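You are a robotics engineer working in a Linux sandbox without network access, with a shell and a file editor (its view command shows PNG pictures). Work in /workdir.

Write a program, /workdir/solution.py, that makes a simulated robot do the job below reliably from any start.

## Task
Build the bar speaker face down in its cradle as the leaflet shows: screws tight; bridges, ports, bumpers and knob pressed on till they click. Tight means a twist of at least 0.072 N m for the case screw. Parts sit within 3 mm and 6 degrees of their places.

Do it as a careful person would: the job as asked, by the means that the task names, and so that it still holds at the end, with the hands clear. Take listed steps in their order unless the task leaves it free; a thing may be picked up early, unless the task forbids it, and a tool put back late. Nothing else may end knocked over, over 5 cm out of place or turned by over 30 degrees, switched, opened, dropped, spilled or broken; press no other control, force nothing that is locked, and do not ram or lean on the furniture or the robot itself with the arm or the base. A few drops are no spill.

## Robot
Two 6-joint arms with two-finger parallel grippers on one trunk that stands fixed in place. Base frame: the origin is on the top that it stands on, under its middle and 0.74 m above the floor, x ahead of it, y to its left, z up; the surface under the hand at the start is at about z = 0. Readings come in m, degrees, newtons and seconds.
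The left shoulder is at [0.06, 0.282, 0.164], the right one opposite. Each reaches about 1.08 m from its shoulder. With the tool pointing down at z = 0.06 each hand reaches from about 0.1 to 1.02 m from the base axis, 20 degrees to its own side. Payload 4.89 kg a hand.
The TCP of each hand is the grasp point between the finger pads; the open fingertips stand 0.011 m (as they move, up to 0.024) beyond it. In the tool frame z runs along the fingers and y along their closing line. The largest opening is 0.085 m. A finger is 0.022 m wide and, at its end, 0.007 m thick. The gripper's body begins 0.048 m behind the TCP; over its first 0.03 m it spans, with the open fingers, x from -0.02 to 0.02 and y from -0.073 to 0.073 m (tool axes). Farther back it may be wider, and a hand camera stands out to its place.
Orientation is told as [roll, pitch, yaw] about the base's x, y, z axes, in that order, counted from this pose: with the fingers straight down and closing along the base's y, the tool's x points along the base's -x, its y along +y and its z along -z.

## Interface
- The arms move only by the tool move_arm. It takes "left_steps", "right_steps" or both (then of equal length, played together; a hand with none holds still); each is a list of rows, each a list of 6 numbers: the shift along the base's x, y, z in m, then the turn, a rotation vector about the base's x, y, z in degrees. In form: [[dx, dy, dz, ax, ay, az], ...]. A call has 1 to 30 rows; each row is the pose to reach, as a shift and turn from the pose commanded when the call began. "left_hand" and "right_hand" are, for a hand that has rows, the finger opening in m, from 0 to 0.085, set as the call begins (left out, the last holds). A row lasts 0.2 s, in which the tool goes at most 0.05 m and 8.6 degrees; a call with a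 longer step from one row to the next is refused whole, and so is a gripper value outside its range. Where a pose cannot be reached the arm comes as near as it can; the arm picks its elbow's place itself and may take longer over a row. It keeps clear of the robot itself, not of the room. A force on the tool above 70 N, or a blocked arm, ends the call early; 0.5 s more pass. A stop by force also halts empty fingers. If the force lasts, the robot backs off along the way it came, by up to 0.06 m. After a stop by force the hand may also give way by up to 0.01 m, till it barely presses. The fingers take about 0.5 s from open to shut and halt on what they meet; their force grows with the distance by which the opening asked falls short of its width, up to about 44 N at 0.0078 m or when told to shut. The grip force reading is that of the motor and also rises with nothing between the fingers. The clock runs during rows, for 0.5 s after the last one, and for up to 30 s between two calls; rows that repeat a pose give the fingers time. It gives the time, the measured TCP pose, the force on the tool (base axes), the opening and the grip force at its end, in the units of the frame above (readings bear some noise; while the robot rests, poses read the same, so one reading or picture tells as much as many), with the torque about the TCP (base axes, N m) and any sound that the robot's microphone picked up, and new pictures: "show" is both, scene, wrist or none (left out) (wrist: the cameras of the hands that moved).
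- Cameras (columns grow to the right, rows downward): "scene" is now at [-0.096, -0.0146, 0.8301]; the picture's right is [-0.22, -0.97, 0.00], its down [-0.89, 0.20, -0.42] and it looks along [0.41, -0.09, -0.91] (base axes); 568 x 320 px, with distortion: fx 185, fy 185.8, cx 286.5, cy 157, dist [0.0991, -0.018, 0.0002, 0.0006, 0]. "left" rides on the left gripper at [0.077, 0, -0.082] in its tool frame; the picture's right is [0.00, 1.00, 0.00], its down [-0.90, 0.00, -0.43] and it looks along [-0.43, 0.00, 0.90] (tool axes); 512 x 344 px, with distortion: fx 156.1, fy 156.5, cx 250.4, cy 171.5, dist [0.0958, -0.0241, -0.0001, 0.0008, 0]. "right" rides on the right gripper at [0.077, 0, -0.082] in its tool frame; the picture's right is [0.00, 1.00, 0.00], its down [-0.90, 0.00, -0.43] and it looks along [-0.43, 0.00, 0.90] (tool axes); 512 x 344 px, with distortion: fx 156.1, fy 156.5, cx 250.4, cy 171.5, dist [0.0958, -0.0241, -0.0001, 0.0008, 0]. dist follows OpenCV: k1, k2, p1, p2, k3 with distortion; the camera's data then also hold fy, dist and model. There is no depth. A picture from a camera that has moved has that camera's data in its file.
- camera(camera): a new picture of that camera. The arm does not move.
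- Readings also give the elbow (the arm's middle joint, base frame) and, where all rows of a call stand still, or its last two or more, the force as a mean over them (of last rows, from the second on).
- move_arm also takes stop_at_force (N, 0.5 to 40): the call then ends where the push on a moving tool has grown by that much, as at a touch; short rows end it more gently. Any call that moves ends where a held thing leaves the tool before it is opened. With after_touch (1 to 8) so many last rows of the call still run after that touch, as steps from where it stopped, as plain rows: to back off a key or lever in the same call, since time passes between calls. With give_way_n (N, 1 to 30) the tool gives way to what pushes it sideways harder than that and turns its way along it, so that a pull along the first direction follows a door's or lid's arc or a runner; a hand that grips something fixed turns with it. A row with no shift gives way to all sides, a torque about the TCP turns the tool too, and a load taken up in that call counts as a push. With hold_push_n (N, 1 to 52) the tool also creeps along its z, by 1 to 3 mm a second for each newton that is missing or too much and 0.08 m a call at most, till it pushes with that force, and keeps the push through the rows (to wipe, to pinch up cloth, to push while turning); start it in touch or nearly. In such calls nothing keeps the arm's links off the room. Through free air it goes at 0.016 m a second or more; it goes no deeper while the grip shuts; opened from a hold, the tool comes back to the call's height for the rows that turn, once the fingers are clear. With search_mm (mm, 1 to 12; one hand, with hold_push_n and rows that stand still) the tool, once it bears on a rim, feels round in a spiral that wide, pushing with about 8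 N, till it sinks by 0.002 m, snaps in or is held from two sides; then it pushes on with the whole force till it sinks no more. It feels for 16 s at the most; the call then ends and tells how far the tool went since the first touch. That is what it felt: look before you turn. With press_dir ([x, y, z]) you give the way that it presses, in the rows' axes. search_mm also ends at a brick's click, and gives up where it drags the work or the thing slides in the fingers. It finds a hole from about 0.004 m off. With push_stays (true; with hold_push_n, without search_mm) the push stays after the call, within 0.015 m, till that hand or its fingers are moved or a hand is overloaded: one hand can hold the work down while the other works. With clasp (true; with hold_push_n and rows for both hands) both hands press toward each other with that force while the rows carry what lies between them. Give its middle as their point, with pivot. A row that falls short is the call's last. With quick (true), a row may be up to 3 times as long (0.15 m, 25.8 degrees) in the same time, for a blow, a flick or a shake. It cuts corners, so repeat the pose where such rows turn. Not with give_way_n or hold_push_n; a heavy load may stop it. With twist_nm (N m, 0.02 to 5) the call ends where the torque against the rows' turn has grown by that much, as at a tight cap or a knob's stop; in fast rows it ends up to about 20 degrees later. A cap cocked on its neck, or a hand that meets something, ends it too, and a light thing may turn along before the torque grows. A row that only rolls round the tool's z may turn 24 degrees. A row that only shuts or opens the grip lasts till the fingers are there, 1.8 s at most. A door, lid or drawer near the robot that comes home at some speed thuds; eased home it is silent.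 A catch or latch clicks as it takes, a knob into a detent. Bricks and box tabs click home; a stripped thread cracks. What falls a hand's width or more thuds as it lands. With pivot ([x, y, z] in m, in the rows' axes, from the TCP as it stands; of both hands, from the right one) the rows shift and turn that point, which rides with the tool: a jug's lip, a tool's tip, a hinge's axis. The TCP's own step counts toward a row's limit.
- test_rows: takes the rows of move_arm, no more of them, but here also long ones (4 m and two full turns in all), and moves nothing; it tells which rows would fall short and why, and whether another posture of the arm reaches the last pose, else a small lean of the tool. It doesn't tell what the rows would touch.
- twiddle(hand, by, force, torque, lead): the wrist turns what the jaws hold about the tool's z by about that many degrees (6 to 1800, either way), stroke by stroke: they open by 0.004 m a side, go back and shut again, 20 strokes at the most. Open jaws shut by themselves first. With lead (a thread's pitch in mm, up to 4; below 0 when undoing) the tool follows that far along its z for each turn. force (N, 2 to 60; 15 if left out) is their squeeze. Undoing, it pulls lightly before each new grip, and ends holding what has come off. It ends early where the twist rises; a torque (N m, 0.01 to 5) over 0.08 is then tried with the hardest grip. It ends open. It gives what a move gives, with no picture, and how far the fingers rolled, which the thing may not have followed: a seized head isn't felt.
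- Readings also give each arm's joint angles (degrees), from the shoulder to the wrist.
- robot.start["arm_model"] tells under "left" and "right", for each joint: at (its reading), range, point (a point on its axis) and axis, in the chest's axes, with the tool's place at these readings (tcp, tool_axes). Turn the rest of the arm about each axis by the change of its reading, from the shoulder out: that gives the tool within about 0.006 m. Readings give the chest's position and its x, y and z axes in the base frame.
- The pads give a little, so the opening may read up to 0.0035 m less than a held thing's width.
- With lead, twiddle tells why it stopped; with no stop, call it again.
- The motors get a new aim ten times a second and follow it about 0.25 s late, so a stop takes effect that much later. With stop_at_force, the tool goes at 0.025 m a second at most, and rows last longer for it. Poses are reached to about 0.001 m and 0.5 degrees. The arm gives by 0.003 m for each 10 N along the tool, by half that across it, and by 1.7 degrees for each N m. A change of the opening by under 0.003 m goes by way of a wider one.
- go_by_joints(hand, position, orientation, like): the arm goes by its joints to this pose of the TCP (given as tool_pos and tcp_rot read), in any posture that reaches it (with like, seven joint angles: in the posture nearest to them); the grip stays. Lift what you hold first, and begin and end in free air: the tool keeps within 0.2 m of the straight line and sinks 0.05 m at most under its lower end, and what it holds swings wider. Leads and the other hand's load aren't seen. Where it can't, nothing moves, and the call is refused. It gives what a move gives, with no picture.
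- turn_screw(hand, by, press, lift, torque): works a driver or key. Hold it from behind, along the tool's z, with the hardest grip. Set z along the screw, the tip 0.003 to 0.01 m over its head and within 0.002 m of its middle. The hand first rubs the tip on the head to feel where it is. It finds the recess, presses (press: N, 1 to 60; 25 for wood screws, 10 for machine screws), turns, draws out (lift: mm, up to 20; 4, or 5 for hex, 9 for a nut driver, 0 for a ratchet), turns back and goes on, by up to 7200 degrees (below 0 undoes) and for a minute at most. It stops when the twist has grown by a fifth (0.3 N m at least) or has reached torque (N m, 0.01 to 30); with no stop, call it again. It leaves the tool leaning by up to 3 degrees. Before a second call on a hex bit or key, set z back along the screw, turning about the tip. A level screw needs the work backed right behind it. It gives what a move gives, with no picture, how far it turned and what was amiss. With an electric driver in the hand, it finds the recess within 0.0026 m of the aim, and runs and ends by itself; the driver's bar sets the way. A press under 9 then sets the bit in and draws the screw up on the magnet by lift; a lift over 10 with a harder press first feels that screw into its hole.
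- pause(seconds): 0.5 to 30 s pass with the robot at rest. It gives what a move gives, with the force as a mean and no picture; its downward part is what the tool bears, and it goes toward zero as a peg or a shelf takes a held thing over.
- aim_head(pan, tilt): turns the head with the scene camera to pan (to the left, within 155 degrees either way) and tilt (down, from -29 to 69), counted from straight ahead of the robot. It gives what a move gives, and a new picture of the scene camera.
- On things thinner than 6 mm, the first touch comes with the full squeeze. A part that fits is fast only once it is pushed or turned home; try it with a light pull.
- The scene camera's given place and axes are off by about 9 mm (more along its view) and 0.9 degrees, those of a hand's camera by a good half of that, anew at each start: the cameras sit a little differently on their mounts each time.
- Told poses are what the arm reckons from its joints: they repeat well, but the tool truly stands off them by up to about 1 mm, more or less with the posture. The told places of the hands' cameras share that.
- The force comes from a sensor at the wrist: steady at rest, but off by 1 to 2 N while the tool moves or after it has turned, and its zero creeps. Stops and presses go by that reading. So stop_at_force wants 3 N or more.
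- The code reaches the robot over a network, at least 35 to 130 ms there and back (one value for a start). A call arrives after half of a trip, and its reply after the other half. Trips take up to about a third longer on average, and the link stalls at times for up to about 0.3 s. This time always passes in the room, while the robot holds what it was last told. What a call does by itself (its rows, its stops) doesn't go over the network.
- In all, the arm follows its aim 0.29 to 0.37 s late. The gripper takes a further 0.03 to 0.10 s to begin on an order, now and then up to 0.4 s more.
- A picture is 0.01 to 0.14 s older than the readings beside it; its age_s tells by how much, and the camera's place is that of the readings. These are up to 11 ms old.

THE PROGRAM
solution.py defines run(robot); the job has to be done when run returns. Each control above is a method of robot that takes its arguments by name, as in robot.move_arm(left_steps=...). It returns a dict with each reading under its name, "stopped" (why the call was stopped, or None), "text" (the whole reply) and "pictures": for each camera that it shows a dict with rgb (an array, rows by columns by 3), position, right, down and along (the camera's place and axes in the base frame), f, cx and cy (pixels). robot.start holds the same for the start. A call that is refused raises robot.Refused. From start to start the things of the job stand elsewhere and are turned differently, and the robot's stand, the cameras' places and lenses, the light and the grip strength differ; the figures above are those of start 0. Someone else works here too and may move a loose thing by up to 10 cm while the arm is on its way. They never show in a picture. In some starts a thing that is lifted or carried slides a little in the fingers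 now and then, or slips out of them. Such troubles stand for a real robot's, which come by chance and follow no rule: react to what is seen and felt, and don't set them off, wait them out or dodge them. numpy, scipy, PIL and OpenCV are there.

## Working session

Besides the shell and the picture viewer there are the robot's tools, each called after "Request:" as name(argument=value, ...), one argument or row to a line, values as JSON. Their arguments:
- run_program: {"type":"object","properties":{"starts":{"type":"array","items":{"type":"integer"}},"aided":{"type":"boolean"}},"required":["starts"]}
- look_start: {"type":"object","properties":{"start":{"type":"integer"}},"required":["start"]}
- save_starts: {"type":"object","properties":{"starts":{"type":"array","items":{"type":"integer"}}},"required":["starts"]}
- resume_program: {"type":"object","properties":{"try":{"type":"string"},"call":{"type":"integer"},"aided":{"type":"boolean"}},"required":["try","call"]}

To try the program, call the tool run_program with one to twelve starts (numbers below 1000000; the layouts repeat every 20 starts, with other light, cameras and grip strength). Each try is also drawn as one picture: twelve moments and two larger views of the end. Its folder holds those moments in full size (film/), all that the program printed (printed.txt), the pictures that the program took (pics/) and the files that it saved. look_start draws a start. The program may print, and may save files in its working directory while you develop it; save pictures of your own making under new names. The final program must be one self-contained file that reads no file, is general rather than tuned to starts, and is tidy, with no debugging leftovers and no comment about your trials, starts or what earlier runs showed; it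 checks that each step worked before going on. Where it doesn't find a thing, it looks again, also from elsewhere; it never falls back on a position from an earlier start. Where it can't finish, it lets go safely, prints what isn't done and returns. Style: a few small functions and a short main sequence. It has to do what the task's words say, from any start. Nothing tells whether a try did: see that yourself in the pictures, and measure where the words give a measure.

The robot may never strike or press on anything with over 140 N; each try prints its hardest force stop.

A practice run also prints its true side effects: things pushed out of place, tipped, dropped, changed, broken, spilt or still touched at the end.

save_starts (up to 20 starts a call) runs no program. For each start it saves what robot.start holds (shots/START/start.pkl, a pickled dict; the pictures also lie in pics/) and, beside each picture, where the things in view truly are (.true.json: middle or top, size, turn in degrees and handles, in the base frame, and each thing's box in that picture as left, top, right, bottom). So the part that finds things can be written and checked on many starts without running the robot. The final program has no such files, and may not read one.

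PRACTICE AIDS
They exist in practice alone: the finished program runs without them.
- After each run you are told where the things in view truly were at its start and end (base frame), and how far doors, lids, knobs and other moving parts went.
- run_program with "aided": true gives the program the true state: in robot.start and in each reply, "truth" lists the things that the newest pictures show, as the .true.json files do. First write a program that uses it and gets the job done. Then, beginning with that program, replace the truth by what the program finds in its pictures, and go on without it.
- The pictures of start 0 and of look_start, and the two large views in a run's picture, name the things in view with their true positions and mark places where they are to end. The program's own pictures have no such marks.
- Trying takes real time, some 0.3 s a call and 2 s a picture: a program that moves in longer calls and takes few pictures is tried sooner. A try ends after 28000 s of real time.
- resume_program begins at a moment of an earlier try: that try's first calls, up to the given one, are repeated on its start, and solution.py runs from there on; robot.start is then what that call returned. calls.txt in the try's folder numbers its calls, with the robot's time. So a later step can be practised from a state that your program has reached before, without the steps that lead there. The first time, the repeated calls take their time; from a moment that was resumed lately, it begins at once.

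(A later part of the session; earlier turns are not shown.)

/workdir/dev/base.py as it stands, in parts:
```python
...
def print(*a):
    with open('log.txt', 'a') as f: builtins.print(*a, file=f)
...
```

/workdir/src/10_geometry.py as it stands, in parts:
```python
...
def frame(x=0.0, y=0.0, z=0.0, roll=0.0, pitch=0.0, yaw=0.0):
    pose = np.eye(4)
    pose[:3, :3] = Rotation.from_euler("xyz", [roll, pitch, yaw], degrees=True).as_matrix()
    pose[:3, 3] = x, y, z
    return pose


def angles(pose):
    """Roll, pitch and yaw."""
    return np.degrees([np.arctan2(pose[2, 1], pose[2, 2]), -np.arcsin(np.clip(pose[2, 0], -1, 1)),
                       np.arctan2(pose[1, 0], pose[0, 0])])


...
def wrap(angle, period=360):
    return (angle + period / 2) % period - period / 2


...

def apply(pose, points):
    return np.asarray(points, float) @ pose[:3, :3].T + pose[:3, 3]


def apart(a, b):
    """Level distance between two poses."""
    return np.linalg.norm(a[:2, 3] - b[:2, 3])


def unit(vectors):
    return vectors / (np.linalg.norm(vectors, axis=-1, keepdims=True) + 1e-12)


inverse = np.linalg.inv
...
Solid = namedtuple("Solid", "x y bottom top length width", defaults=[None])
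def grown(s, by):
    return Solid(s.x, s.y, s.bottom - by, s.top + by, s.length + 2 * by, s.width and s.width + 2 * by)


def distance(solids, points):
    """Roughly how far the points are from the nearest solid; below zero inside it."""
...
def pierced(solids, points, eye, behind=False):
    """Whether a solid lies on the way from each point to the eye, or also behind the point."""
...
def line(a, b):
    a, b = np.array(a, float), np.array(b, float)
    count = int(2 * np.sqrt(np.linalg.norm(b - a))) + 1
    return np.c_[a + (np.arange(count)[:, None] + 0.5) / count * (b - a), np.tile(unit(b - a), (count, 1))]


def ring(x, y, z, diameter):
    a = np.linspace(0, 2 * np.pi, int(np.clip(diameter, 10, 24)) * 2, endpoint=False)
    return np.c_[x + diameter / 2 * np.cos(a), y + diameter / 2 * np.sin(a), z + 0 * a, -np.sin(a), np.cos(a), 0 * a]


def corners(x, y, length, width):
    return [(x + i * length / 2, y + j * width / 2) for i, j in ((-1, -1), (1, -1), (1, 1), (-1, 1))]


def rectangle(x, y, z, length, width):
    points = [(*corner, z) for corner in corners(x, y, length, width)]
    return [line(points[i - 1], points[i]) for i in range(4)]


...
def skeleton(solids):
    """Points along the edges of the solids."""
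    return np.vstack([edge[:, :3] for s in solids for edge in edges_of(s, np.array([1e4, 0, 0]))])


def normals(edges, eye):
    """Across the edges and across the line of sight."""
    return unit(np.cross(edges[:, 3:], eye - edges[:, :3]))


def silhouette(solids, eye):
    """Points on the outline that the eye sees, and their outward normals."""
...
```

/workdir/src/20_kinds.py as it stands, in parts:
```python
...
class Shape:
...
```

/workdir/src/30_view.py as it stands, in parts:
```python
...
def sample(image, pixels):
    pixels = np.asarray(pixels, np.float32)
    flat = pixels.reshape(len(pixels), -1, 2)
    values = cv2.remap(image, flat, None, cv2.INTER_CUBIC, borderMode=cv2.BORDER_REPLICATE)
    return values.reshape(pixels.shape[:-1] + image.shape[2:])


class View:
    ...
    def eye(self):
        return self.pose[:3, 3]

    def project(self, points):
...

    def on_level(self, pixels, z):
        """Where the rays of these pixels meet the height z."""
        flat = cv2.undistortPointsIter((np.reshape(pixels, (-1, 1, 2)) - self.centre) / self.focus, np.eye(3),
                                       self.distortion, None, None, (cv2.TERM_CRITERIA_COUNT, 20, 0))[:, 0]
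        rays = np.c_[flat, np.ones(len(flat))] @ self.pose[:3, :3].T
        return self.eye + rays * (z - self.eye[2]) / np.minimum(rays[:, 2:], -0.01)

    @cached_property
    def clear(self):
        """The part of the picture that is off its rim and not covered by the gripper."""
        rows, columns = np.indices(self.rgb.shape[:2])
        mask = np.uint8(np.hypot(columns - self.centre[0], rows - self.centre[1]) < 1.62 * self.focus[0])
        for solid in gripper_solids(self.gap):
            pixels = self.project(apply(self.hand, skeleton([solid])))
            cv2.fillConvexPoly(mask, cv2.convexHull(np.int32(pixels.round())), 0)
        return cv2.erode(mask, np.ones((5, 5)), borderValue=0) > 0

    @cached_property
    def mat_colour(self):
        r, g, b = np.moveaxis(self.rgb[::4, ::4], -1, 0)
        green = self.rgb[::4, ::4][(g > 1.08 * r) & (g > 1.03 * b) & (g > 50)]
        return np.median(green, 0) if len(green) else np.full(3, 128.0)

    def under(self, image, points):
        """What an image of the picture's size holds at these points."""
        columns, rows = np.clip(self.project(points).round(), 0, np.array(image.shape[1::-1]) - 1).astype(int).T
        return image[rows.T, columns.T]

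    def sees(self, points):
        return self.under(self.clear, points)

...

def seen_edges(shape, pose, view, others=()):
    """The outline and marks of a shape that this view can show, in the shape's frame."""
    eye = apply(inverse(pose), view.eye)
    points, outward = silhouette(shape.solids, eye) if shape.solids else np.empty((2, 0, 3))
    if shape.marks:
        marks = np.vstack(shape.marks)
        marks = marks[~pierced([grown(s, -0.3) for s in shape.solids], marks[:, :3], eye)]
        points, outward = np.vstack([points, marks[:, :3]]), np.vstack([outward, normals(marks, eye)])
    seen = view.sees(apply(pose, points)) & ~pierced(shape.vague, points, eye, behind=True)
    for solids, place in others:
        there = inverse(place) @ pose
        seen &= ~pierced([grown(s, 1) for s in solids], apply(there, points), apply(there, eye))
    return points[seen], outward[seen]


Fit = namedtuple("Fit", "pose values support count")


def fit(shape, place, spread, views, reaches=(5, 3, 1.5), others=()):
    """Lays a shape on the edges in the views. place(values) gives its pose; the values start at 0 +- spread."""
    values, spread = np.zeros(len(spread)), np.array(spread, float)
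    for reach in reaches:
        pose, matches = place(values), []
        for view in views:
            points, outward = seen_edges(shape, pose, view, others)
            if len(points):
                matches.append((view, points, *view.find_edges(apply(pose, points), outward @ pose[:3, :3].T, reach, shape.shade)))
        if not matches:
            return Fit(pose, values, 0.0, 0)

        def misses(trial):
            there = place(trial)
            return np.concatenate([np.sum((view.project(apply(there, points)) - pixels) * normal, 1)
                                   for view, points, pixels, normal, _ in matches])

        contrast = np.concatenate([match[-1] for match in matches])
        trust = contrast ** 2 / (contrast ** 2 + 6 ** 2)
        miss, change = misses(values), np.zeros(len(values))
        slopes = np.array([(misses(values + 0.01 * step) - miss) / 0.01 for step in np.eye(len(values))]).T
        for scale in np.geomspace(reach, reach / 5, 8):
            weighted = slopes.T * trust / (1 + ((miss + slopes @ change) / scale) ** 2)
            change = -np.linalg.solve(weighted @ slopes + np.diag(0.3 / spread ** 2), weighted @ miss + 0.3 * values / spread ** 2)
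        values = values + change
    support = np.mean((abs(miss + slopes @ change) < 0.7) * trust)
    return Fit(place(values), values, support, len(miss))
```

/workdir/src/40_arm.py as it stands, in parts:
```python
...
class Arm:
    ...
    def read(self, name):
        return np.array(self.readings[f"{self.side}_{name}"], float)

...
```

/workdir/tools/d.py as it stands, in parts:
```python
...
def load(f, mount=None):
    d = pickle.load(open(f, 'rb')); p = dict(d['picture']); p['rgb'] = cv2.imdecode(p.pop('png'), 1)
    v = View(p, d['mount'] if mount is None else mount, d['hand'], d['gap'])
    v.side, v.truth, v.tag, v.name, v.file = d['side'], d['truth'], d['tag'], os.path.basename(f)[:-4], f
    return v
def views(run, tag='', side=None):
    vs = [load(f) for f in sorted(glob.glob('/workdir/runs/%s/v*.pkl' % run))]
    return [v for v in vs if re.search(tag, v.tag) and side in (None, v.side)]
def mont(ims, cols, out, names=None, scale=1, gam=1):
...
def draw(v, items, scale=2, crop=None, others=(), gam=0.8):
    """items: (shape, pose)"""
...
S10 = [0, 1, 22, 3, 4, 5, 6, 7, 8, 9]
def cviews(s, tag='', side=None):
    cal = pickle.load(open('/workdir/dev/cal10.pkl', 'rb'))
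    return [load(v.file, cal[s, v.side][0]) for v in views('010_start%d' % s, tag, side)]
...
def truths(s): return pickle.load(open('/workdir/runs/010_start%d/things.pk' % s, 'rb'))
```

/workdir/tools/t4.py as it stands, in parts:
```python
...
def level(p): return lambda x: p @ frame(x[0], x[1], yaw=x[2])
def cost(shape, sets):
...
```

View /workdir/v/a.png

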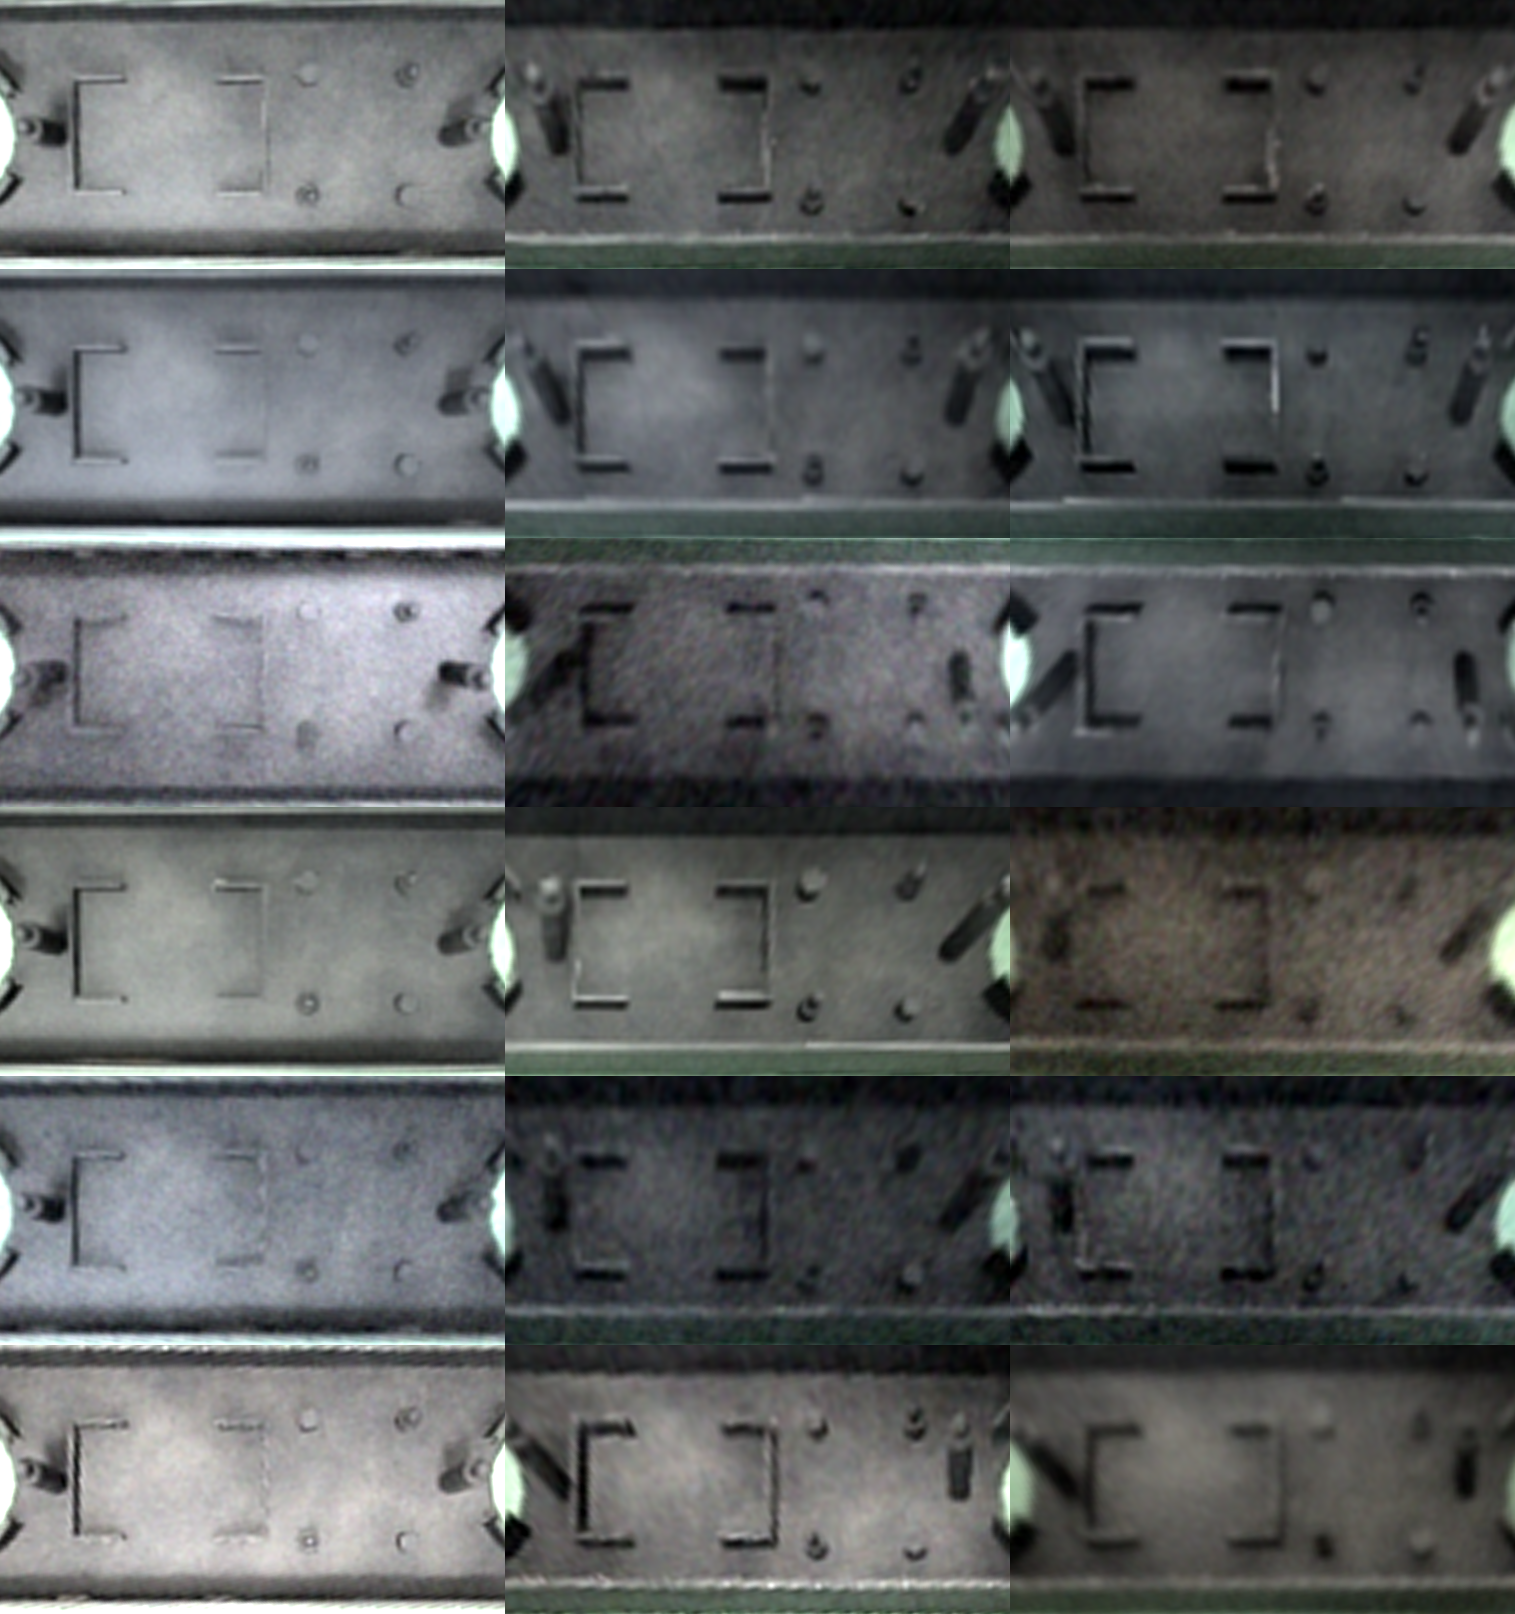

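```bash
cd /workdir/tools && cat > t8.py <<'E'
from t4 import *
cal=pickle.load(open('../dev/cal10.pkl','rb'))
M = {
 'front housing': (lambda l, w, b, h, d, z, x: Shape([Solid(0,0,b,h,l,w)], [ring(x,0,z,d), ring(-x,0,z,d)], vague=[Solid(*c,22,44,13) for c in corners(0,0,320.8,70.4)]), [340, 90, 0.5, 23, 46.5, 1.2, 112]),
 'rear shell': (lambda l, w, b, h, d, z, e: Shape([Solid(0,0,b,h,l,w)], [ring(78,25,z,d), ring(-78,25,z,d), ring(48,-12,z,d-8.6)]+[ring(*c,z,e) for c in corners(0,0,320.8,70.4)], vague=[Solid(-16,0,22,39,59,42)]), [340, 90, 0.5, 22.5, 18.9, 23, 5.3]),
}
import d
_p = d.pierced
ims = []
for name, (make, x0) in M.items():
    if 'hous' in name:
        d.grown0 = d.grown; d.grown = lambda s, by: Solid(0,0,-9,-8,1) if by < 0 else d.grown0(s, by)
    sets = []
    for s in (0, 3, 7, 9):
        t=[t for t in truths(s) if t['name']==name][0]; p=frame(t['centre'][0]*1000,t['centre'][1]*1000,yaw=t['yaw'])
        vs=[load(views('008_start%d'%s,name)[0].file,cal[s,'right'][0])]+sorted(cviews(s,'cal|survey|leaflet','right'),key=lambda v:np.linalg.norm(v.eye-p[:3,3]))[:5]
        sets.append((vs, fit(make(*x0), level(p), [3,3,3], vs).pose))
    for it in range(2):
        r = minimize(lambda x: cost(make(*x), sets), x0, method='Nelder-Mead', options=dict(initial_simplex=np.array(x0) + np.vstack([np.zeros(len(x0)), 0.5 * np.eye(len(x0))]), maxfev=20 * len(x0), xatol=0.03))
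        print(name, r.x, round(r.fun, 3)); x0 = r.x
        sets = [(vs, fit(make(*x0), level(p), [3,3,3], vs).pose) for vs, p in sets]
    for vs, p in sets:
        print(np.array([fit(make(*x0), level(p), [3,3,3], [v]).values[:2] for v in vs]).T.ravel())
    ims += [draw(v, [(make(*x0), sets[3][1])], 1.5)[90:] for v in sets[3][0][:2]]
for s in (22, 9):
    t=[t for t in truths(s) if t['name']=='leaflet'][0]; p=frame(t['centre'][0]*1000,t['centre'][1]*1000,yaw=t['yaw'])
    LF=Shape([], [line((-210,-96,0),(210,-96,0))]+[line((x,-96,0),(x,39,265)) for x in (-210,210)]+[line((x,-96,0),(x,96,0)) for x in (-210,210)])
    ims.append(draw(cviews(s,'leaflet','left')[0] if s==22 else cviews(s,'survey','left')[5],[(LF,p)],1.5)[:-90])
mont(ims, 2, 'a')
E
time python t8.py
```

```text
front housing [339.64  89.98   0.48  23.33  47.05   1.01 112.08] -0.648
front housing [339.45  89.98   0.49  23.41  47.08   1.03 112.07] -0.651
[-0.18  0.45 -0.12 -0.59  0.16  0.2   0.06 -0.14 -0.24  0.11 -0.13  0.31]
[ 0.17 -0.28  0.16 -0.51 -0.16  0.25 -0.02 -0.03  0.21  0.14 -0.08 -0.06]
[ 0.06 -0.28  0.01 -0.08  0.48  0.39  0.32 -0.03 -0.21 -0.39 -0.25  0.04]
[ 0.05  0.02 -0.58  0.   -0.05  0.07  0.24  0.01 -0.11 -0.07  0.51 -0.42]
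rear shell [339.76  89.53   0.52  22.47  18.75  21.88   5.02] -0.639
rear shell [339.75  89.53   0.38  22.22  18.8   21.82   5.03] -0.664
[ 0.09 -0.33  0.02 -0.18  0.15  0.18  0.16  0.37  0.42 -0.15 -0.54 -0.41]
[-0.64  0.15  0.77  0.04 -0.15  0.16  0.14  0.19  0.11 -0.01 -0.88 -0.5 ]
[ 0.04 -0.12 -0.1  -0.04  0.3   0.11  0.26  0.16 -0.06  0.19 -0.47 -0.52]
[-0.02 -0.24  0.03 -0.14  0.25  0.17  0.1  -0.02  0.39 -0.17 -0.38 -0.04]
real	0m29.041s
user	0m28.574s
sys	0m0.664s
```

View /workdir/v/a.png

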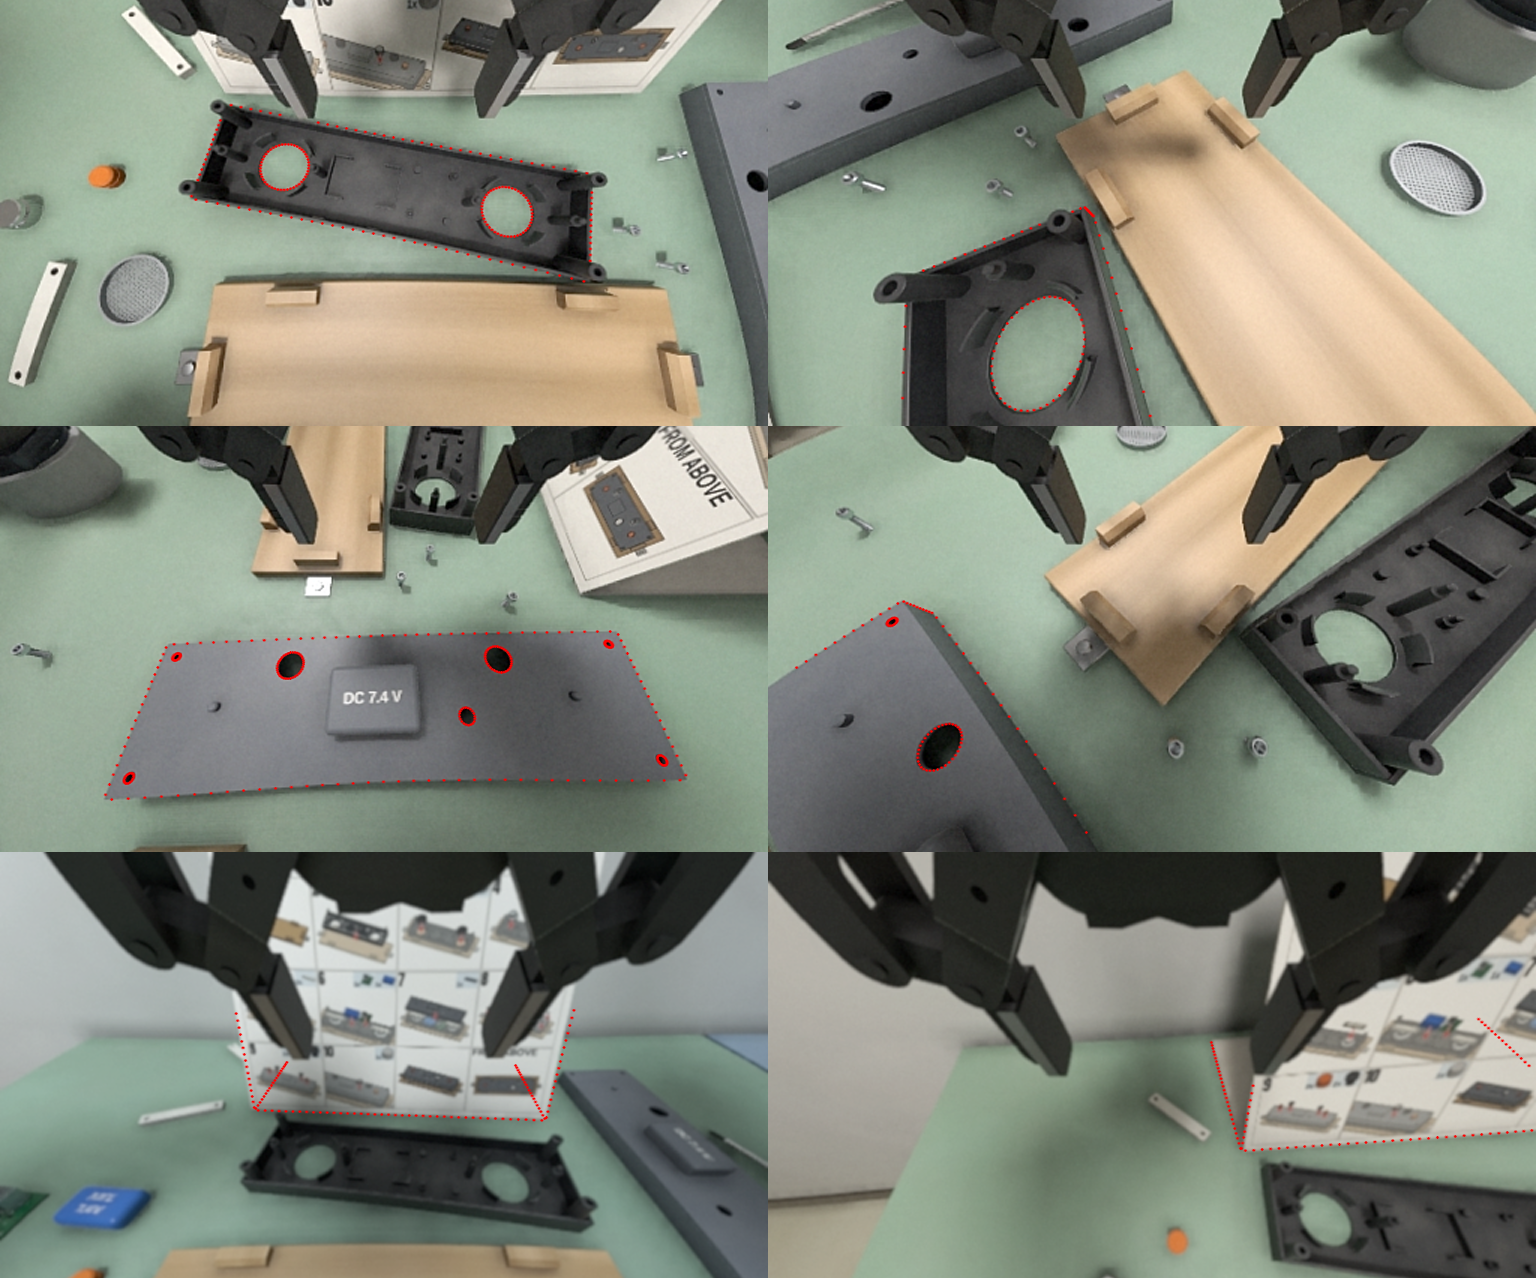

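```bash
cd /workdir && cat > src/20_kinds.py <<'E'
# ---------------------------------------------------------------- the things
# Each has its origin under its middle and stands as it is built in.

MAT, GREEN, ORANGE, BLUE, WOOD, DARK, GREY, HIDDEN = range(8)

# Where the fingertips go, the hand's yaw and the width between the pads.
Grip = namedtuple("Grip", "x y tip yaw width")


@dataclass(eq=False)
class Kind:
    name: str
    body: list
    outline: list = ()      # solids whose silhouette shows well
    marks: list = ()        # other edges that show well
    vague: list = ()        # solids around whatever spoils those edges
    spots: tuple = ()       # points that differ in colour from a second set of points
    colours: tuple = (GREY,)
    shade: float = 0.3      # how much brightness counts against hue at its edges
    period: int = 0         # the turn after which it looks the same; 0 if it is round
    grips: list = ()


@dataclass(eq=False)
class Thing:
    kind: Kind
    pose: np.ndarray


def rings(places, z, diameter):
    return [ring(x, y, z, diameter) for x, y in places]


def dots(edges):
    return np.vstack(edges)[:, :3]


def cell_ribs(*rows):
    return dots([line((a, side * y, 6.5), (b, side * y, 6.5))
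                 for a, b in ((-51, -47), (-13, -6)) for y in rows for side in (-1, 1)])


DRIVER_PLACES = [(-112, 0), (112, 0)]
SCREW_PLACES = corners(0, 0, 320.8, 70.4)
PORT_PLACES = [(-78, 25), (78, 25)]
BUMPER_PLACES = [(-123, 0), (123, 0)]
KNOB_PLACE = (48, -12)

CRADLE_PLATE = Solid(0, 0, 0, 11.3, 379, 124)
CRADLE_FITTINGS = [Solid(x, y, 11, 35, 44, 15) for x, y in corners(0, 0, 240, 106)] + [
    s for side in (-1, 1) for s in (Solid(178 * side, 0, 11, 35, 15, 44), Solid(202 * side, 0, 0, 9, 26, 28))]
CRADLE = Kind("cradle", [CRADLE_PLATE] + CRADLE_FITTINGS, [CRADLE_PLATE], vague=CRADLE_FITTINGS, period=180)

LEAFLET = Kind("leaflet", [Solid(0, 0.15 * z, z, z + 22, 420, 193 - 0.72 * z) for z in range(0, 264, 22)],
               marks=[line((-210, -96.5, 1), (210, -96.5, 1))] + [line((x, -96, 0), (x, 39, 265)) for x in (-210, 210)],
               period=360)

POSTS = [Solid(x, y, 0, 43, 11) for x, y in SCREW_PLACES] + [Solid(x, 0, 0, 39, 8) for x in (-152, -72, 72, 152)]
WALLS = [s for side in (-1, 1) for s in (Solid(0, 43.7 * side, 0, 23.4, 340, 2.6), Solid(168.7 * side, 0, 0, 23.4, 2.6, 90))]
HOUSING = Kind("front housing", WALLS + POSTS, [Solid(0, 0, 0.4, 23.4, 339.7, 90)], rings(DRIVER_PLACES, 1, 47.1),
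               vague=[grown(s, 1) for s in POSTS], spots=(cell_ribs(20.4), cell_ribs(12, 28)), period=360,
               grips=[Grip(0, y, 8, 0, 2.7) for y in (-43.7, 43.7)])

SHELL_BOX, HUMP = Solid(0, 0, 0.4, 22.3, 339.8, 89.7), Solid(-16, 0, 22, 38, 57, 40)
SHELL = Kind("rear shell", [SHELL_BOX, HUMP], [SHELL_BOX],
             rings(PORT_PLACES, 22.1, 18.8) + rings([KNOB_PLACE], 22.1, 10.2) + rings(SCREW_PLACES, 22.1, 5.1),
             vague=[HUMP], spots=(dots(rings(PORT_PLACES, 22, 10)), dots(rings(PORT_PLACES, 22, 30))), period=360,
             grips=[Grip(-5, 0, 24.5, 0, 40)])

MESH = Kind("mesh disc", [Solid(0, 0, 0, 6, 55)], marks=[ring(0, 0, 6, 55.4)], grips=[Grip(0, 0, 1.5, 0, 55)])

DRIVER = Kind("driver", [Solid(0, 0, 0, 6, 55), Solid(0, 0, 6, 22, 36), Solid(0, 0, 22, 24, 33.9)],
              marks=[ring(0, 0, 24, 33.9), ring(0, 0, 6, 55)],
              spots=(dots([ring(0, 0, 18.5, 36.5)]), dots([ring(0, 0, 24, 20)])), grips=[Grip(0, 0, 14, 0, 36)])

BRIDGE = Kind("bridge", [Solid(0, 0, 0, 8, 94, 16)], marks=rectangle(0, 0, 8, 94, 16.1) + rings([(-40, 0), (40, 0)], 8, 5),
              period=180, grips=[Grip(0, 0, 2, 0, 16)])

BOARD_FITTINGS = [Solid(-11, 6, 1, 17.6, 18, 20), Solid(10, -12, 1, 14, 14, 14), Solid(10, -12, 14, 48, 6)]
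BOARD = Kind("sound board", [Solid(0, 0, 0, 1.6, 48, 58)] + BOARD_FITTINGS,
             marks=rectangle(0, 0, 1.6, 48, 58) + [ring(10, -12, 48, 6)], vague=[grown(s, 1.5) for s in BOARD_FITTINGS[:2]],
             spots=(dots([ring(-11, 6, 17.6, 10)]), dots([ring(10, -12, 14, 10)])), colours=(GREEN,), period=360,
             grips=[Grip(-12, 6, 8, 0, 20)])

CELL = Kind("cell pack", [Solid(0, 0, 0, 19, 65, 37)], [Solid(0, 0, 5, 15.4, 63.4, 36)],
            vague=[Solid(x, y, 0, 19, 8) for x, y in corners(0, 0, 63, 36)], colours=(BLUE,), period=180,
            grips=[Grip(0, 0, 5, 0, 37)])

SCREW = Kind("screw", [Solid(0, 0, 0, 16, 4), Solid(0, 0, 16, 20, 8.6)], marks=[ring(0, 0, 19.8, 8.2)], shade=0.1,
             grips=[Grip(0, 0, 15.2, 0, 9)])

BUMPER_BODY = [Solid(0, 0, 0, 6, 18.4), Solid(0, 0, 6, 11, 19.2), Solid(0, 0, 11, 12, 17)]
BUMPER = Kind("bumper", BUMPER_BODY, BUMPER_BODY, colours=(ORANGE,), grips=[Grip(0, 0, 3, 0, 20)])

PORT_BODY = [Solid(0, 0, 0, 14, 17), Solid(0, 0, 14, 22, 26.3)]
PORT = Kind("port", PORT_BODY, PORT_BODY, [ring(0, 0, 22, 13.8)], colours=(DARK, GREY),
            spots=(dots([ring(0, 0, 22, 9)]), dots([ring(0, 0, 22, 20)])), grips=[Grip(0, 0, 15.5, 0, 27)])

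KNOB = Kind("knob", [Solid(0, 0, 0, 14, 26), Solid(0, 0, 14, 15, 24.2)], marks=[ring(0, 0, 14.8, 24.2)],
            grips=[Grip(0, 0, 4, 0, 26)])

SMALL_PARTS = [MESH, DRIVER, BRIDGE, BOARD, CELL, BUMPER, PORT, KNOB]


E
python - <<'E'
s=open('src/30_view.py').read()
s=s.replace('''    def under(self''','''    @cached_property
    def tones(self):
        """How green, how warm and how light each pixel is, with the mat as the measure."""
        r, g, b = np.moveaxis(cv2.GaussianBlur(self.rgb, (0, 0), 0.9) / self.mat_colour * (135, 165, 140), -1, 0)
        total = r + g + b
        return np.float32([(2 * g - r - b) / (total + 45), (r - b) / (total + 45), total / 440])

    @cached_property
    def colours(self):
        green, warm, light = self.tones
        return np.select([~self.clear, warm < -0.22, (warm > 0.25) & (abs(green + 0.11) < 0.08), warm > 0.09,
                          light < 0.26, green > 0.18, green < 0.07],
                         [HIDDEN, BLUE, ORANGE, WOOD, DARK, GREEN, GREY], MAT).astype(np.uint8)

    def under(self''')
i=s.index('def seen_edges'); j=s.index('Fit = named')
s=s[:i]+'''def exposed(kind, pose, points, view):
    """Which of these points of a thing the view shows."""
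    eye = apply(inverse(pose), view.eye)
    return view.sees(apply(pose, points)) & ~pierced([grown(s, -0.3) for s in kind.body], points, eye)


def covered(things, points, eye, behind=False):
    """Which points lie behind one of the things."""
    hidden = np.zeros(len(points), bool)
    for thing in things:
        back = inverse(thing.pose)
        hidden |= pierced([grown(s, 1) for s in thing.kind.body], apply(back, points), apply(back, eye), behind)
    return hidden


def seen_edges(kind, pose, view, others=()):
    """Points on the edges of a thing that the view shows, and their normals, in the thing's frame."""
    eye = apply(inverse(pose), view.eye)
    points, outward = silhouette(kind.outline, eye) if kind.outline else np.empty((2, 0, 3))
    if kind.marks:
        marks = np.vstack(kind.marks)
        marks = marks[exposed(kind, pose, marks[:, :3], view)]
        points, outward = np.vstack([points, marks[:, :3]]), np.vstack([outward, normals(marks, eye)])
    there = apply(pose, points)
    seen = view.sees(there) & ~pierced(kind.vague, points, eye, behind=True) & ~covered(others, there, view.eye)
    return points[seen], outward[seen]


'''+s[j:]
s=s.replace('shape, place','kind, place').replace('seen_edges(shape','seen_edges(kind').replace('shape.shade','kind.shade').replace('Lays a shape','Lays a thing')
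s+='''def fit_level(kind, pose, views, reaches=(5, 3, 1.5), others=()):
    """Fits a thing that stands at a known height."""
    return fit(kind, lambda v: frame(v[0], v[1]) @ turned(pose, v[2]), [5, 5, 5], views, reaches, others)


'''
open('src/30_view.py','w').write(s)
s=open('src/10_geometry.py').read()
s=s.replace('''def apply(pose''','''def turned(pose, yaw):
    """Turned about the upright through its origin."""
    return frame(*pose[:3, 3], yaw=yaw) @ frame(*-pose[:3, 3]) @ pose


def apply(pose''')
open('src/10_geometry.py','w').write(s)
E
cat > src/35_find.py <<'E'
# ---------------------------------------------------------------- finding things

CELL_SIZE = 4.0
BENCH = np.stack(np.meshgrid(np.arange(-80, 900, CELL_SIZE), np.arange(-900, 900, CELL_SIZE), [0.0], indexing="ij"), -1)[:, :, 0]

Sighting = namedtuple("Sighting", "score kind pose")


def spot_contrast(kind, pose, views):
    """How clearly the spots show that tell this kind, or this end of it, from another."""
    contrasts = []
    for view in views:
        spot, plain = (points[exposed(kind, pose, points, view)] for points in kind.spots)
        if len(spot) > 5 and len(plain) > 5:
            spot, plain = (sample(view.rgb, view.project(apply(pose, points))).mean(0) for points in (spot, plain))
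            difference = spot - plain
            contrasts.append(np.linalg.norm(3 * difference - 2 * difference.mean()) / np.linalg.norm(spot + plain))
    return np.mean(contrasts) if contrasts else 0.0


def best_sighting(guesses, views, reaches=(5, 3, 1.5)):
    """Of the guessed kinds and poses, the one that fits best."""
    best = Sighting(0.0, None, None)
    for kind, pose in guesses:
        found = fit_level(kind, pose, views, reaches)
        bonus = np.clip(5 * spot_contrast(kind, found.pose, views) - 0.4, -0.3, 0.3) if kind.spots else 0
        if found.support > 0.4 and found.support + bonus > best.score:
            best = Sighting(found.support + bonus, kind, found.pose)
    return best


def area_and_middle(pixels):
    moments = cv2.moments(cv2.convexHull(np.float32(pixels)))
    return moments["m00"], np.array([moments["m10"], moments["m01"]]) / max(moments["m00"], 1e-6)


def blobs(view):
    """The pixels of each patch that stands free on the mat."""
    wood = cv2.dilate(cv2.erode(np.uint8(view.colours == WOOD), np.ones((13, 13))), np.ones((17, 17))) > 0
    mask = cv2.morphologyEx(np.uint8((view.colours != MAT) & ~wood), cv2.MORPH_CLOSE, np.ones((3, 3)))
    count, labels, sizes, _ = cv2.connectedComponentsWithStats(cv2.morphologyEx(mask, cv2.MORPH_OPEN, np.ones((3, 3))))
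    for label in range(1, count):
        if 25 < sizes[label, cv2.CC_STAT_AREA] < 9000:
            blob = labels == label
            around = view.colours[(cv2.dilate(np.uint8(blob), np.ones((5, 5))) > 0) & ~blob]
            if np.mean(around == MAT) > 0.6:
                yield np.argwhere(blob)[:, ::-1]


def guesses_for(blob, view):
    """The kinds and poses that would give a patch of this colour and size."""
    area, middle = area_and_middle(blob)
    _, size, yaw = cv2.minAreaRect(np.float32(view.on_level(blob, 4)[:, :2]))
    yaw += 90 * (size[1] > size[0])
    place = view.on_level(middle, 8)[0]
    for kind in SMALL_PARTS:
        if np.isin(view.colours[blob[:, 1], blob[:, 0]], kind.colours).mean() > (0.15 if kind is BOARD else 0.35):
            for turn in range(0, 360, 30) if kind.period == 360 else [0]:
                pose = frame(*place[:2], yaw=yaw + turn)
                expected, expected_middle = area_and_middle(view.project(apply(pose, skeleton(kind.body[:3]))))
                if 0.5 < area / expected < 1.7:
                    yield kind, frame(*place - view.on_level(expected_middle, 8)[0]) @ pose


def find_small_parts(views):
    sightings = []
    for view in views:
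        for blob in blobs(view):
            score, kind, pose = best_sighting(guesses_for(blob, view), [view])
            if score > 0.55:
                sightings.append(Sighting(score / np.sum((pose[:3, 3] - view.eye) ** 2), kind, pose))
    things = []
    while sightings:
        best = max(sightings, key=lambda s: s.score + sum(
            o.score for o in sightings if o.kind is s.kind and apart(o.pose, s.pose) < 6))
        things.append(Thing(best.kind, best.pose))
        sightings = [s for s in sightings if distance(best.kind.body, apply(inverse(best.pose), s.pose[:3, 3])) > 8]
    return things


def screw_evidence(place, view, others):
    """How much less green than the mat around it the head of a screw at this place looks."""
    head = np.r_[place, 19]
    around = dots([ring(*head, 22)])
    around = around[unit(around - head)[:, :2] @ unit(view.eye[:2] - place) < 0.8]
    around = around[view.sees(around) & ~covered(others, around, view.eye, behind=True)]
    if len(around) < 14 or np.linalg.norm(head - view.eye) > 420 or covered(others, head[None], view.eye, behind=True)[0]:
        return None
    green = view.tones[0]
    return np.percentile(view.under(green, around), 10) - view.under(green, dots([ring(*head, 3)])).min()


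def find_screws(views, others):
    """The standing screws, the clearest first."""
    sightings = []
    for view in views:
        green = cv2.GaussianBlur(view.tones[0], (0, 0), 1)
        dip = cv2.morphologyEx(green, cv2.MORPH_CLOSE, np.ones((15, 15))) - green
        on_mat = cv2.blur(np.float32(view.colours == MAT), (21, 21)) > 0.5
        for pixel in np.argwhere((dip > 0.025) & (green == cv2.erode(green, np.ones((5, 5)))) & on_mat & view.clear):
            place = view.on_level(pixel[::-1], 19)[0, :2]
            near = [t for t in others if distance(t.kind.body, apply(inverse(t.pose), np.r_[place, 10])) < 80]
            if (screw_evidence(place, view, near) or 0) > 0.02:
                evidence = [e for e in (screw_evidence(place, v, near) for v in views) if e is not None]
                if np.median(evidence) > 0.015:
                    sightings.append(Sighting(np.sum(evidence) / (len(evidence) + 1), SCREW, frame(*place)))
    screws = []
    for sighting in sorted(sightings, key=lambda s: -s.score):
        if all(apart(sighting.pose, screw.pose) > 16 for screw in screws):
            screws.append(Thing(SCREW, sighting.pose))
            screws[-1].score = sighting.score
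    return screws


def chart(views, colours, z=0.0):
    """For each cell of the bench, how many views show one of these colours there, and how many show the cell."""
    seen = np.array([view.under(view.colours, BENCH + (0, 0, z)) for view in views])
    return np.isin(seen, colours).sum(0), (seen != HIDDEN).sum(0)


def find_rectangles(share, length, width, count=3):
    """Where a rectangle best covers the high cells of a chart, with low cells around it."""
    reach = int(length / 2 / CELL_SIZE) + 8
    offsets = np.moveaxis(np.mgrid[-reach:reach + 1, -reach:reach + 1, :1], 0, -1)[:, :, 0] * CELL_SIZE
    yaws, scores = range(-90, 90, 4), []
    for yaw in yaws:
        outside = distance([Solid(0, 0, -99, 99, length, width)], apply(frame(yaw=-yaw), offsets))
        inner, rim = outside < 0, abs(outside - 6) < 6
        scores.append(cv2.filter2D(np.float32(share), -1, inner / inner.sum() - 0.7 * rim / rim.sum(),
                                   borderType=cv2.BORDER_CONSTANT))
    best, turn = np.max(scores, 0), np.argmax(scores, 0)
    for _ in range(count):
        cell = np.unravel_index(np.argmax(best), best.shape)
        yield frame(*BENCH[cell], yaw=yaws[turn[cell]])
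        best[np.linalg.norm(BENCH - BENCH[cell], axis=-1) < 100] = -9


def find_cradle(views):
    wood, seen = chart(views, [WOOD], 11)
    return next(find_rectangles((2 * wood - seen) / np.maximum(seen, 1), 379, 124))


def find_halves(views, on_mat):
    """The front housing and the rear shell, where they lie on the mat."""
    grey, seen = chart(views, [DARK, GREY], 14)
    places = list(find_rectangles(np.where(on_mat, (2 * grey - seen) / np.maximum(seen, 1), -1), 340, 90))
    for kind in (HOUSING, SHELL):
        best = max((best_sighting([(kind, pose), (kind, turned(pose, 180))], nearest_views(views, pose), (9, 6, 3, 1.5))
                    for pose in places), key=lambda s: s.score)
        if best.score > 0.6:
            yield Thing(kind, best.pose)


def find_leaflet(views, on_mat):
    """By its foot, a grey strip in every view."""
    grey, seen = chart(views, [GREY])
    feet = find_rectangles(np.where(on_mat, (2 * grey - seen) / np.maximum(seen, 1), 0), 420, 193, 1)
    poses = [turned(pose, 180 * (pose[0, 1] < 0)) @ frame(y=shift) for pose in feet for shift in (-30, -15, 0, 15)]
    best = best_sighting([(LEAFLET, pose) for pose in poses], views, (9, 6, 3, 1.5))
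    return Thing(LEAFLET, best.pose) if best.kind else None


def nearest_views(views, pose, count=5):
    views = [view for view in views if view.sees(pose[:3, 3])]
    return sorted(views, key=lambda view: np.linalg.norm(view.eye - pose[:3, 3]))[:count]


E
cd tools && cat > t9.py <<'E'
from d import *
NM = {'front housing':HOUSING,'rear shell':SHELL,'steel mesh disc':MESH,'bar driver':DRIVER,'driver bridge':BRIDGE,'sound board':BOARD,'blue cell pack':CELL,'case screw':SCREW,'rubber bumper':BUMPER,'bass port':PORT,'ribbed knob':KNOB,'leaflet':LEAFLET}
def compare(found, T):
    found = list(found); out = []
    for t in T:
        k = NM.get(t['name'])
        if not k: continue
        p = frame(t['centre'][0]*1000, t['centre'][1]*1000, yaw=t['yaw'])
        m = [f for f in found if f.kind is k and apart(f.pose, p) < 12]
        if not m: out.append('MISS %s %s' % (k.name, p[:2, 3])); continue
        found.remove(m[0]); dy = wrap(angles(m[0].pose)[2] - t['yaw'], k.period) if k.period else 0
        if apart(m[0].pose, p) > 3.5 or abs(dy) > 3: out.append('off %s %.1f %.0f' % (k.name, apart(m[0].pose, p), dy))
    return out + ['EXTRA %s %s %.3f' % (f.kind.name, f.pose[:2, 3].round(), getattr(f, 'score', 0)) for f in found]
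if __name__ == '__main__':
  cal = pickle.load(open('../dev/cal10.pkl', 'rb')); ims = []
  for s in S10:
    vs = cviews(s, 'first|leaflet|survey'); t0 = time.time()
    c = find_cradle(views('010_start%d' % s, 'first', 'left'))
    bare, seen = chart(vs, [MAT])
    m = cv2.morphologyEx(np.uint8(2 * bare > seen), cv2.MORPH_OPEN, np.ones((7, 7))) > 0
    lo, hi = BENCH[m].min(0), BENCH[m].max(0); on = np.all((BENCH >= lo) & (BENCH <= hi), -1)
    ims.append(np.dstack([255 * (bare > 0), 255 * bare / np.maximum(seen, 1), 40 * seen])[::-1, ::-1])
    lf = find_leaflet(vs, on); t1 = time.time()
    on &= distance(LEAFLET.body[:1], apply(inverse(lf.pose), BENCH + (0, 0, 1))) > 0
    big = list(find_halves(vs, on)) + [lf]; t2 = time.time()
    small = find_small_parts(vs); t3 = time.time()
    sc = find_screws(vs, big + small + [Thing(CRADLE, cal[s, 'right'][1])]); t4 = time.time()
    print(s, 'cradle err %.0f' % apart(c, cal[s, 'left'][1]), lo[:2], hi[:2], np.diff([t0, t1, t2, t3, t4]), (np.array([x.score for x in sc]) * 1000).round(), compare(big + small + sc, truths(s)))
  mont(ims, 3, 'a', S10)
E
time python t9.py
```

```text
0 cradle err 5 [ -76. -684.] [744. 536.] [1.25 1.18 1.26 0.34] [57. 56. 56. 50. 12.  9.] ['off leaflet 3.6 0', 'EXTRA port [ 293. -276.] 0.000', 'EXTRA knob [282. 120.] 0.000', 'EXTRA screw [ 393. -279.] 0.012', 'EXTRA screw [ 469. -570.] 0.009']
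1 cradle err 6 [ -76. -684.] [744. 532.] [1.18 1.17 1.56 0.26] [63. 55. 52. 44.] ['MISS mesh disc [132. 285.]', 'EXTRA knob [291. 117.] 0.000', 'EXTRA driver [136. 284.] 0.000']
22 cradle err 9 [ -80. -732.] [692. 476.] [1.18 1.14 1.31 0.25] [60. 52. 51. 44.] ['MISS mesh disc [ 91. 297.]', 'MISS bridge [629. 149.]', 'EXTRA knob [240.  69.] 0.000']
3 cradle err 10 [ -80. -588.] [740. 628.] [1.19 1.14 1.41 0.33] [55. 55. 50. 48. 31. 22. 17.  8. -4.] ['off sound board 1.9 -179', 'EXTRA screw [410. 265.] 0.031', 'EXTRA screw [391. 218.] 0.022', 'EXTRA screw [401. 206.] 0.017', 'EXTRA screw [ 487. -390.] 0.008', 'EXTRA screw [ 506. -398.] -0.004']
4 cradle err 5 [ -76. -536.] [740. 672.] [1.16 1.15 1.33 0.34] [59. 58. 57. 52. 27. 17. 15. 11.] ['off sound board 3.1 180', 'EXTRA screw [286. 330.] 0.027', 'EXTRA screw [256. 293.] 0.017', 'EXTRA screw [  43. -124.] 0.015', 'EXTRA screw [ 94. 498.] 0.011']
5 cradle err 2 [ -76. -636.] [744. 580.] [1.16 1.13 1.22 0.34] [ 57.  57.  54.  54.  15.  14. -12.] ['off sound board 1.9 179', 'off port 3.5 0', 'MISS driver [380. 404.]', 'MISS driver [378. 431.]', 'EXTRA knob [283. 168.] 0.000', 'EXTRA screw [588. 501.] 0.015', 'EXTRA screw [588. 478.] 0.014', 'EXTRA screw [ 541. -426.] -0.012']
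6 cradle err 10 [ -80. -732.] [692. 472.] [1.19 1.15 1.34 0.35] [63. 51. 46. 43. 19. 10.  4.] ['off bridge 5.1 0', 'EXTRA knob [ 244. -334.] 0.000', 'EXTRA screw [ 506. -546.] 0.019', 'EXTRA screw [ 145. -427.] 0.010', 'EXTRA screw [ 490. -546.] 0.004']
7 cradle err 1 [ -80. -484.] [740. 724.] [1.17 1.16 1.22 0.44] [64. 57. 50. 41. 11.] ['EXTRA knob [289. 318.] 0.000', 'EXTRA knob [289. -77.] 0.000', 'EXTRA screw [149. 446.] 0.011']
8 cradle err 2 [ -76. -484.] [740. 724.] [1.13 1.12 1.07 0.75] [64. 63. 62. 58.] ['EXTRA knob [280. -84.] 0.000']
9 cradle err 8 [ -80. -536.] [740. 672.] [1.19 1.17 0.94 0.82] [58. 58. 50. 49. 46.] ['MISS sound board [200. 450.]', 'EXTRA screw [167. 435.] 0.046']
real	0m43.300s
user	0m43.108s
sys	0m0.340s
```

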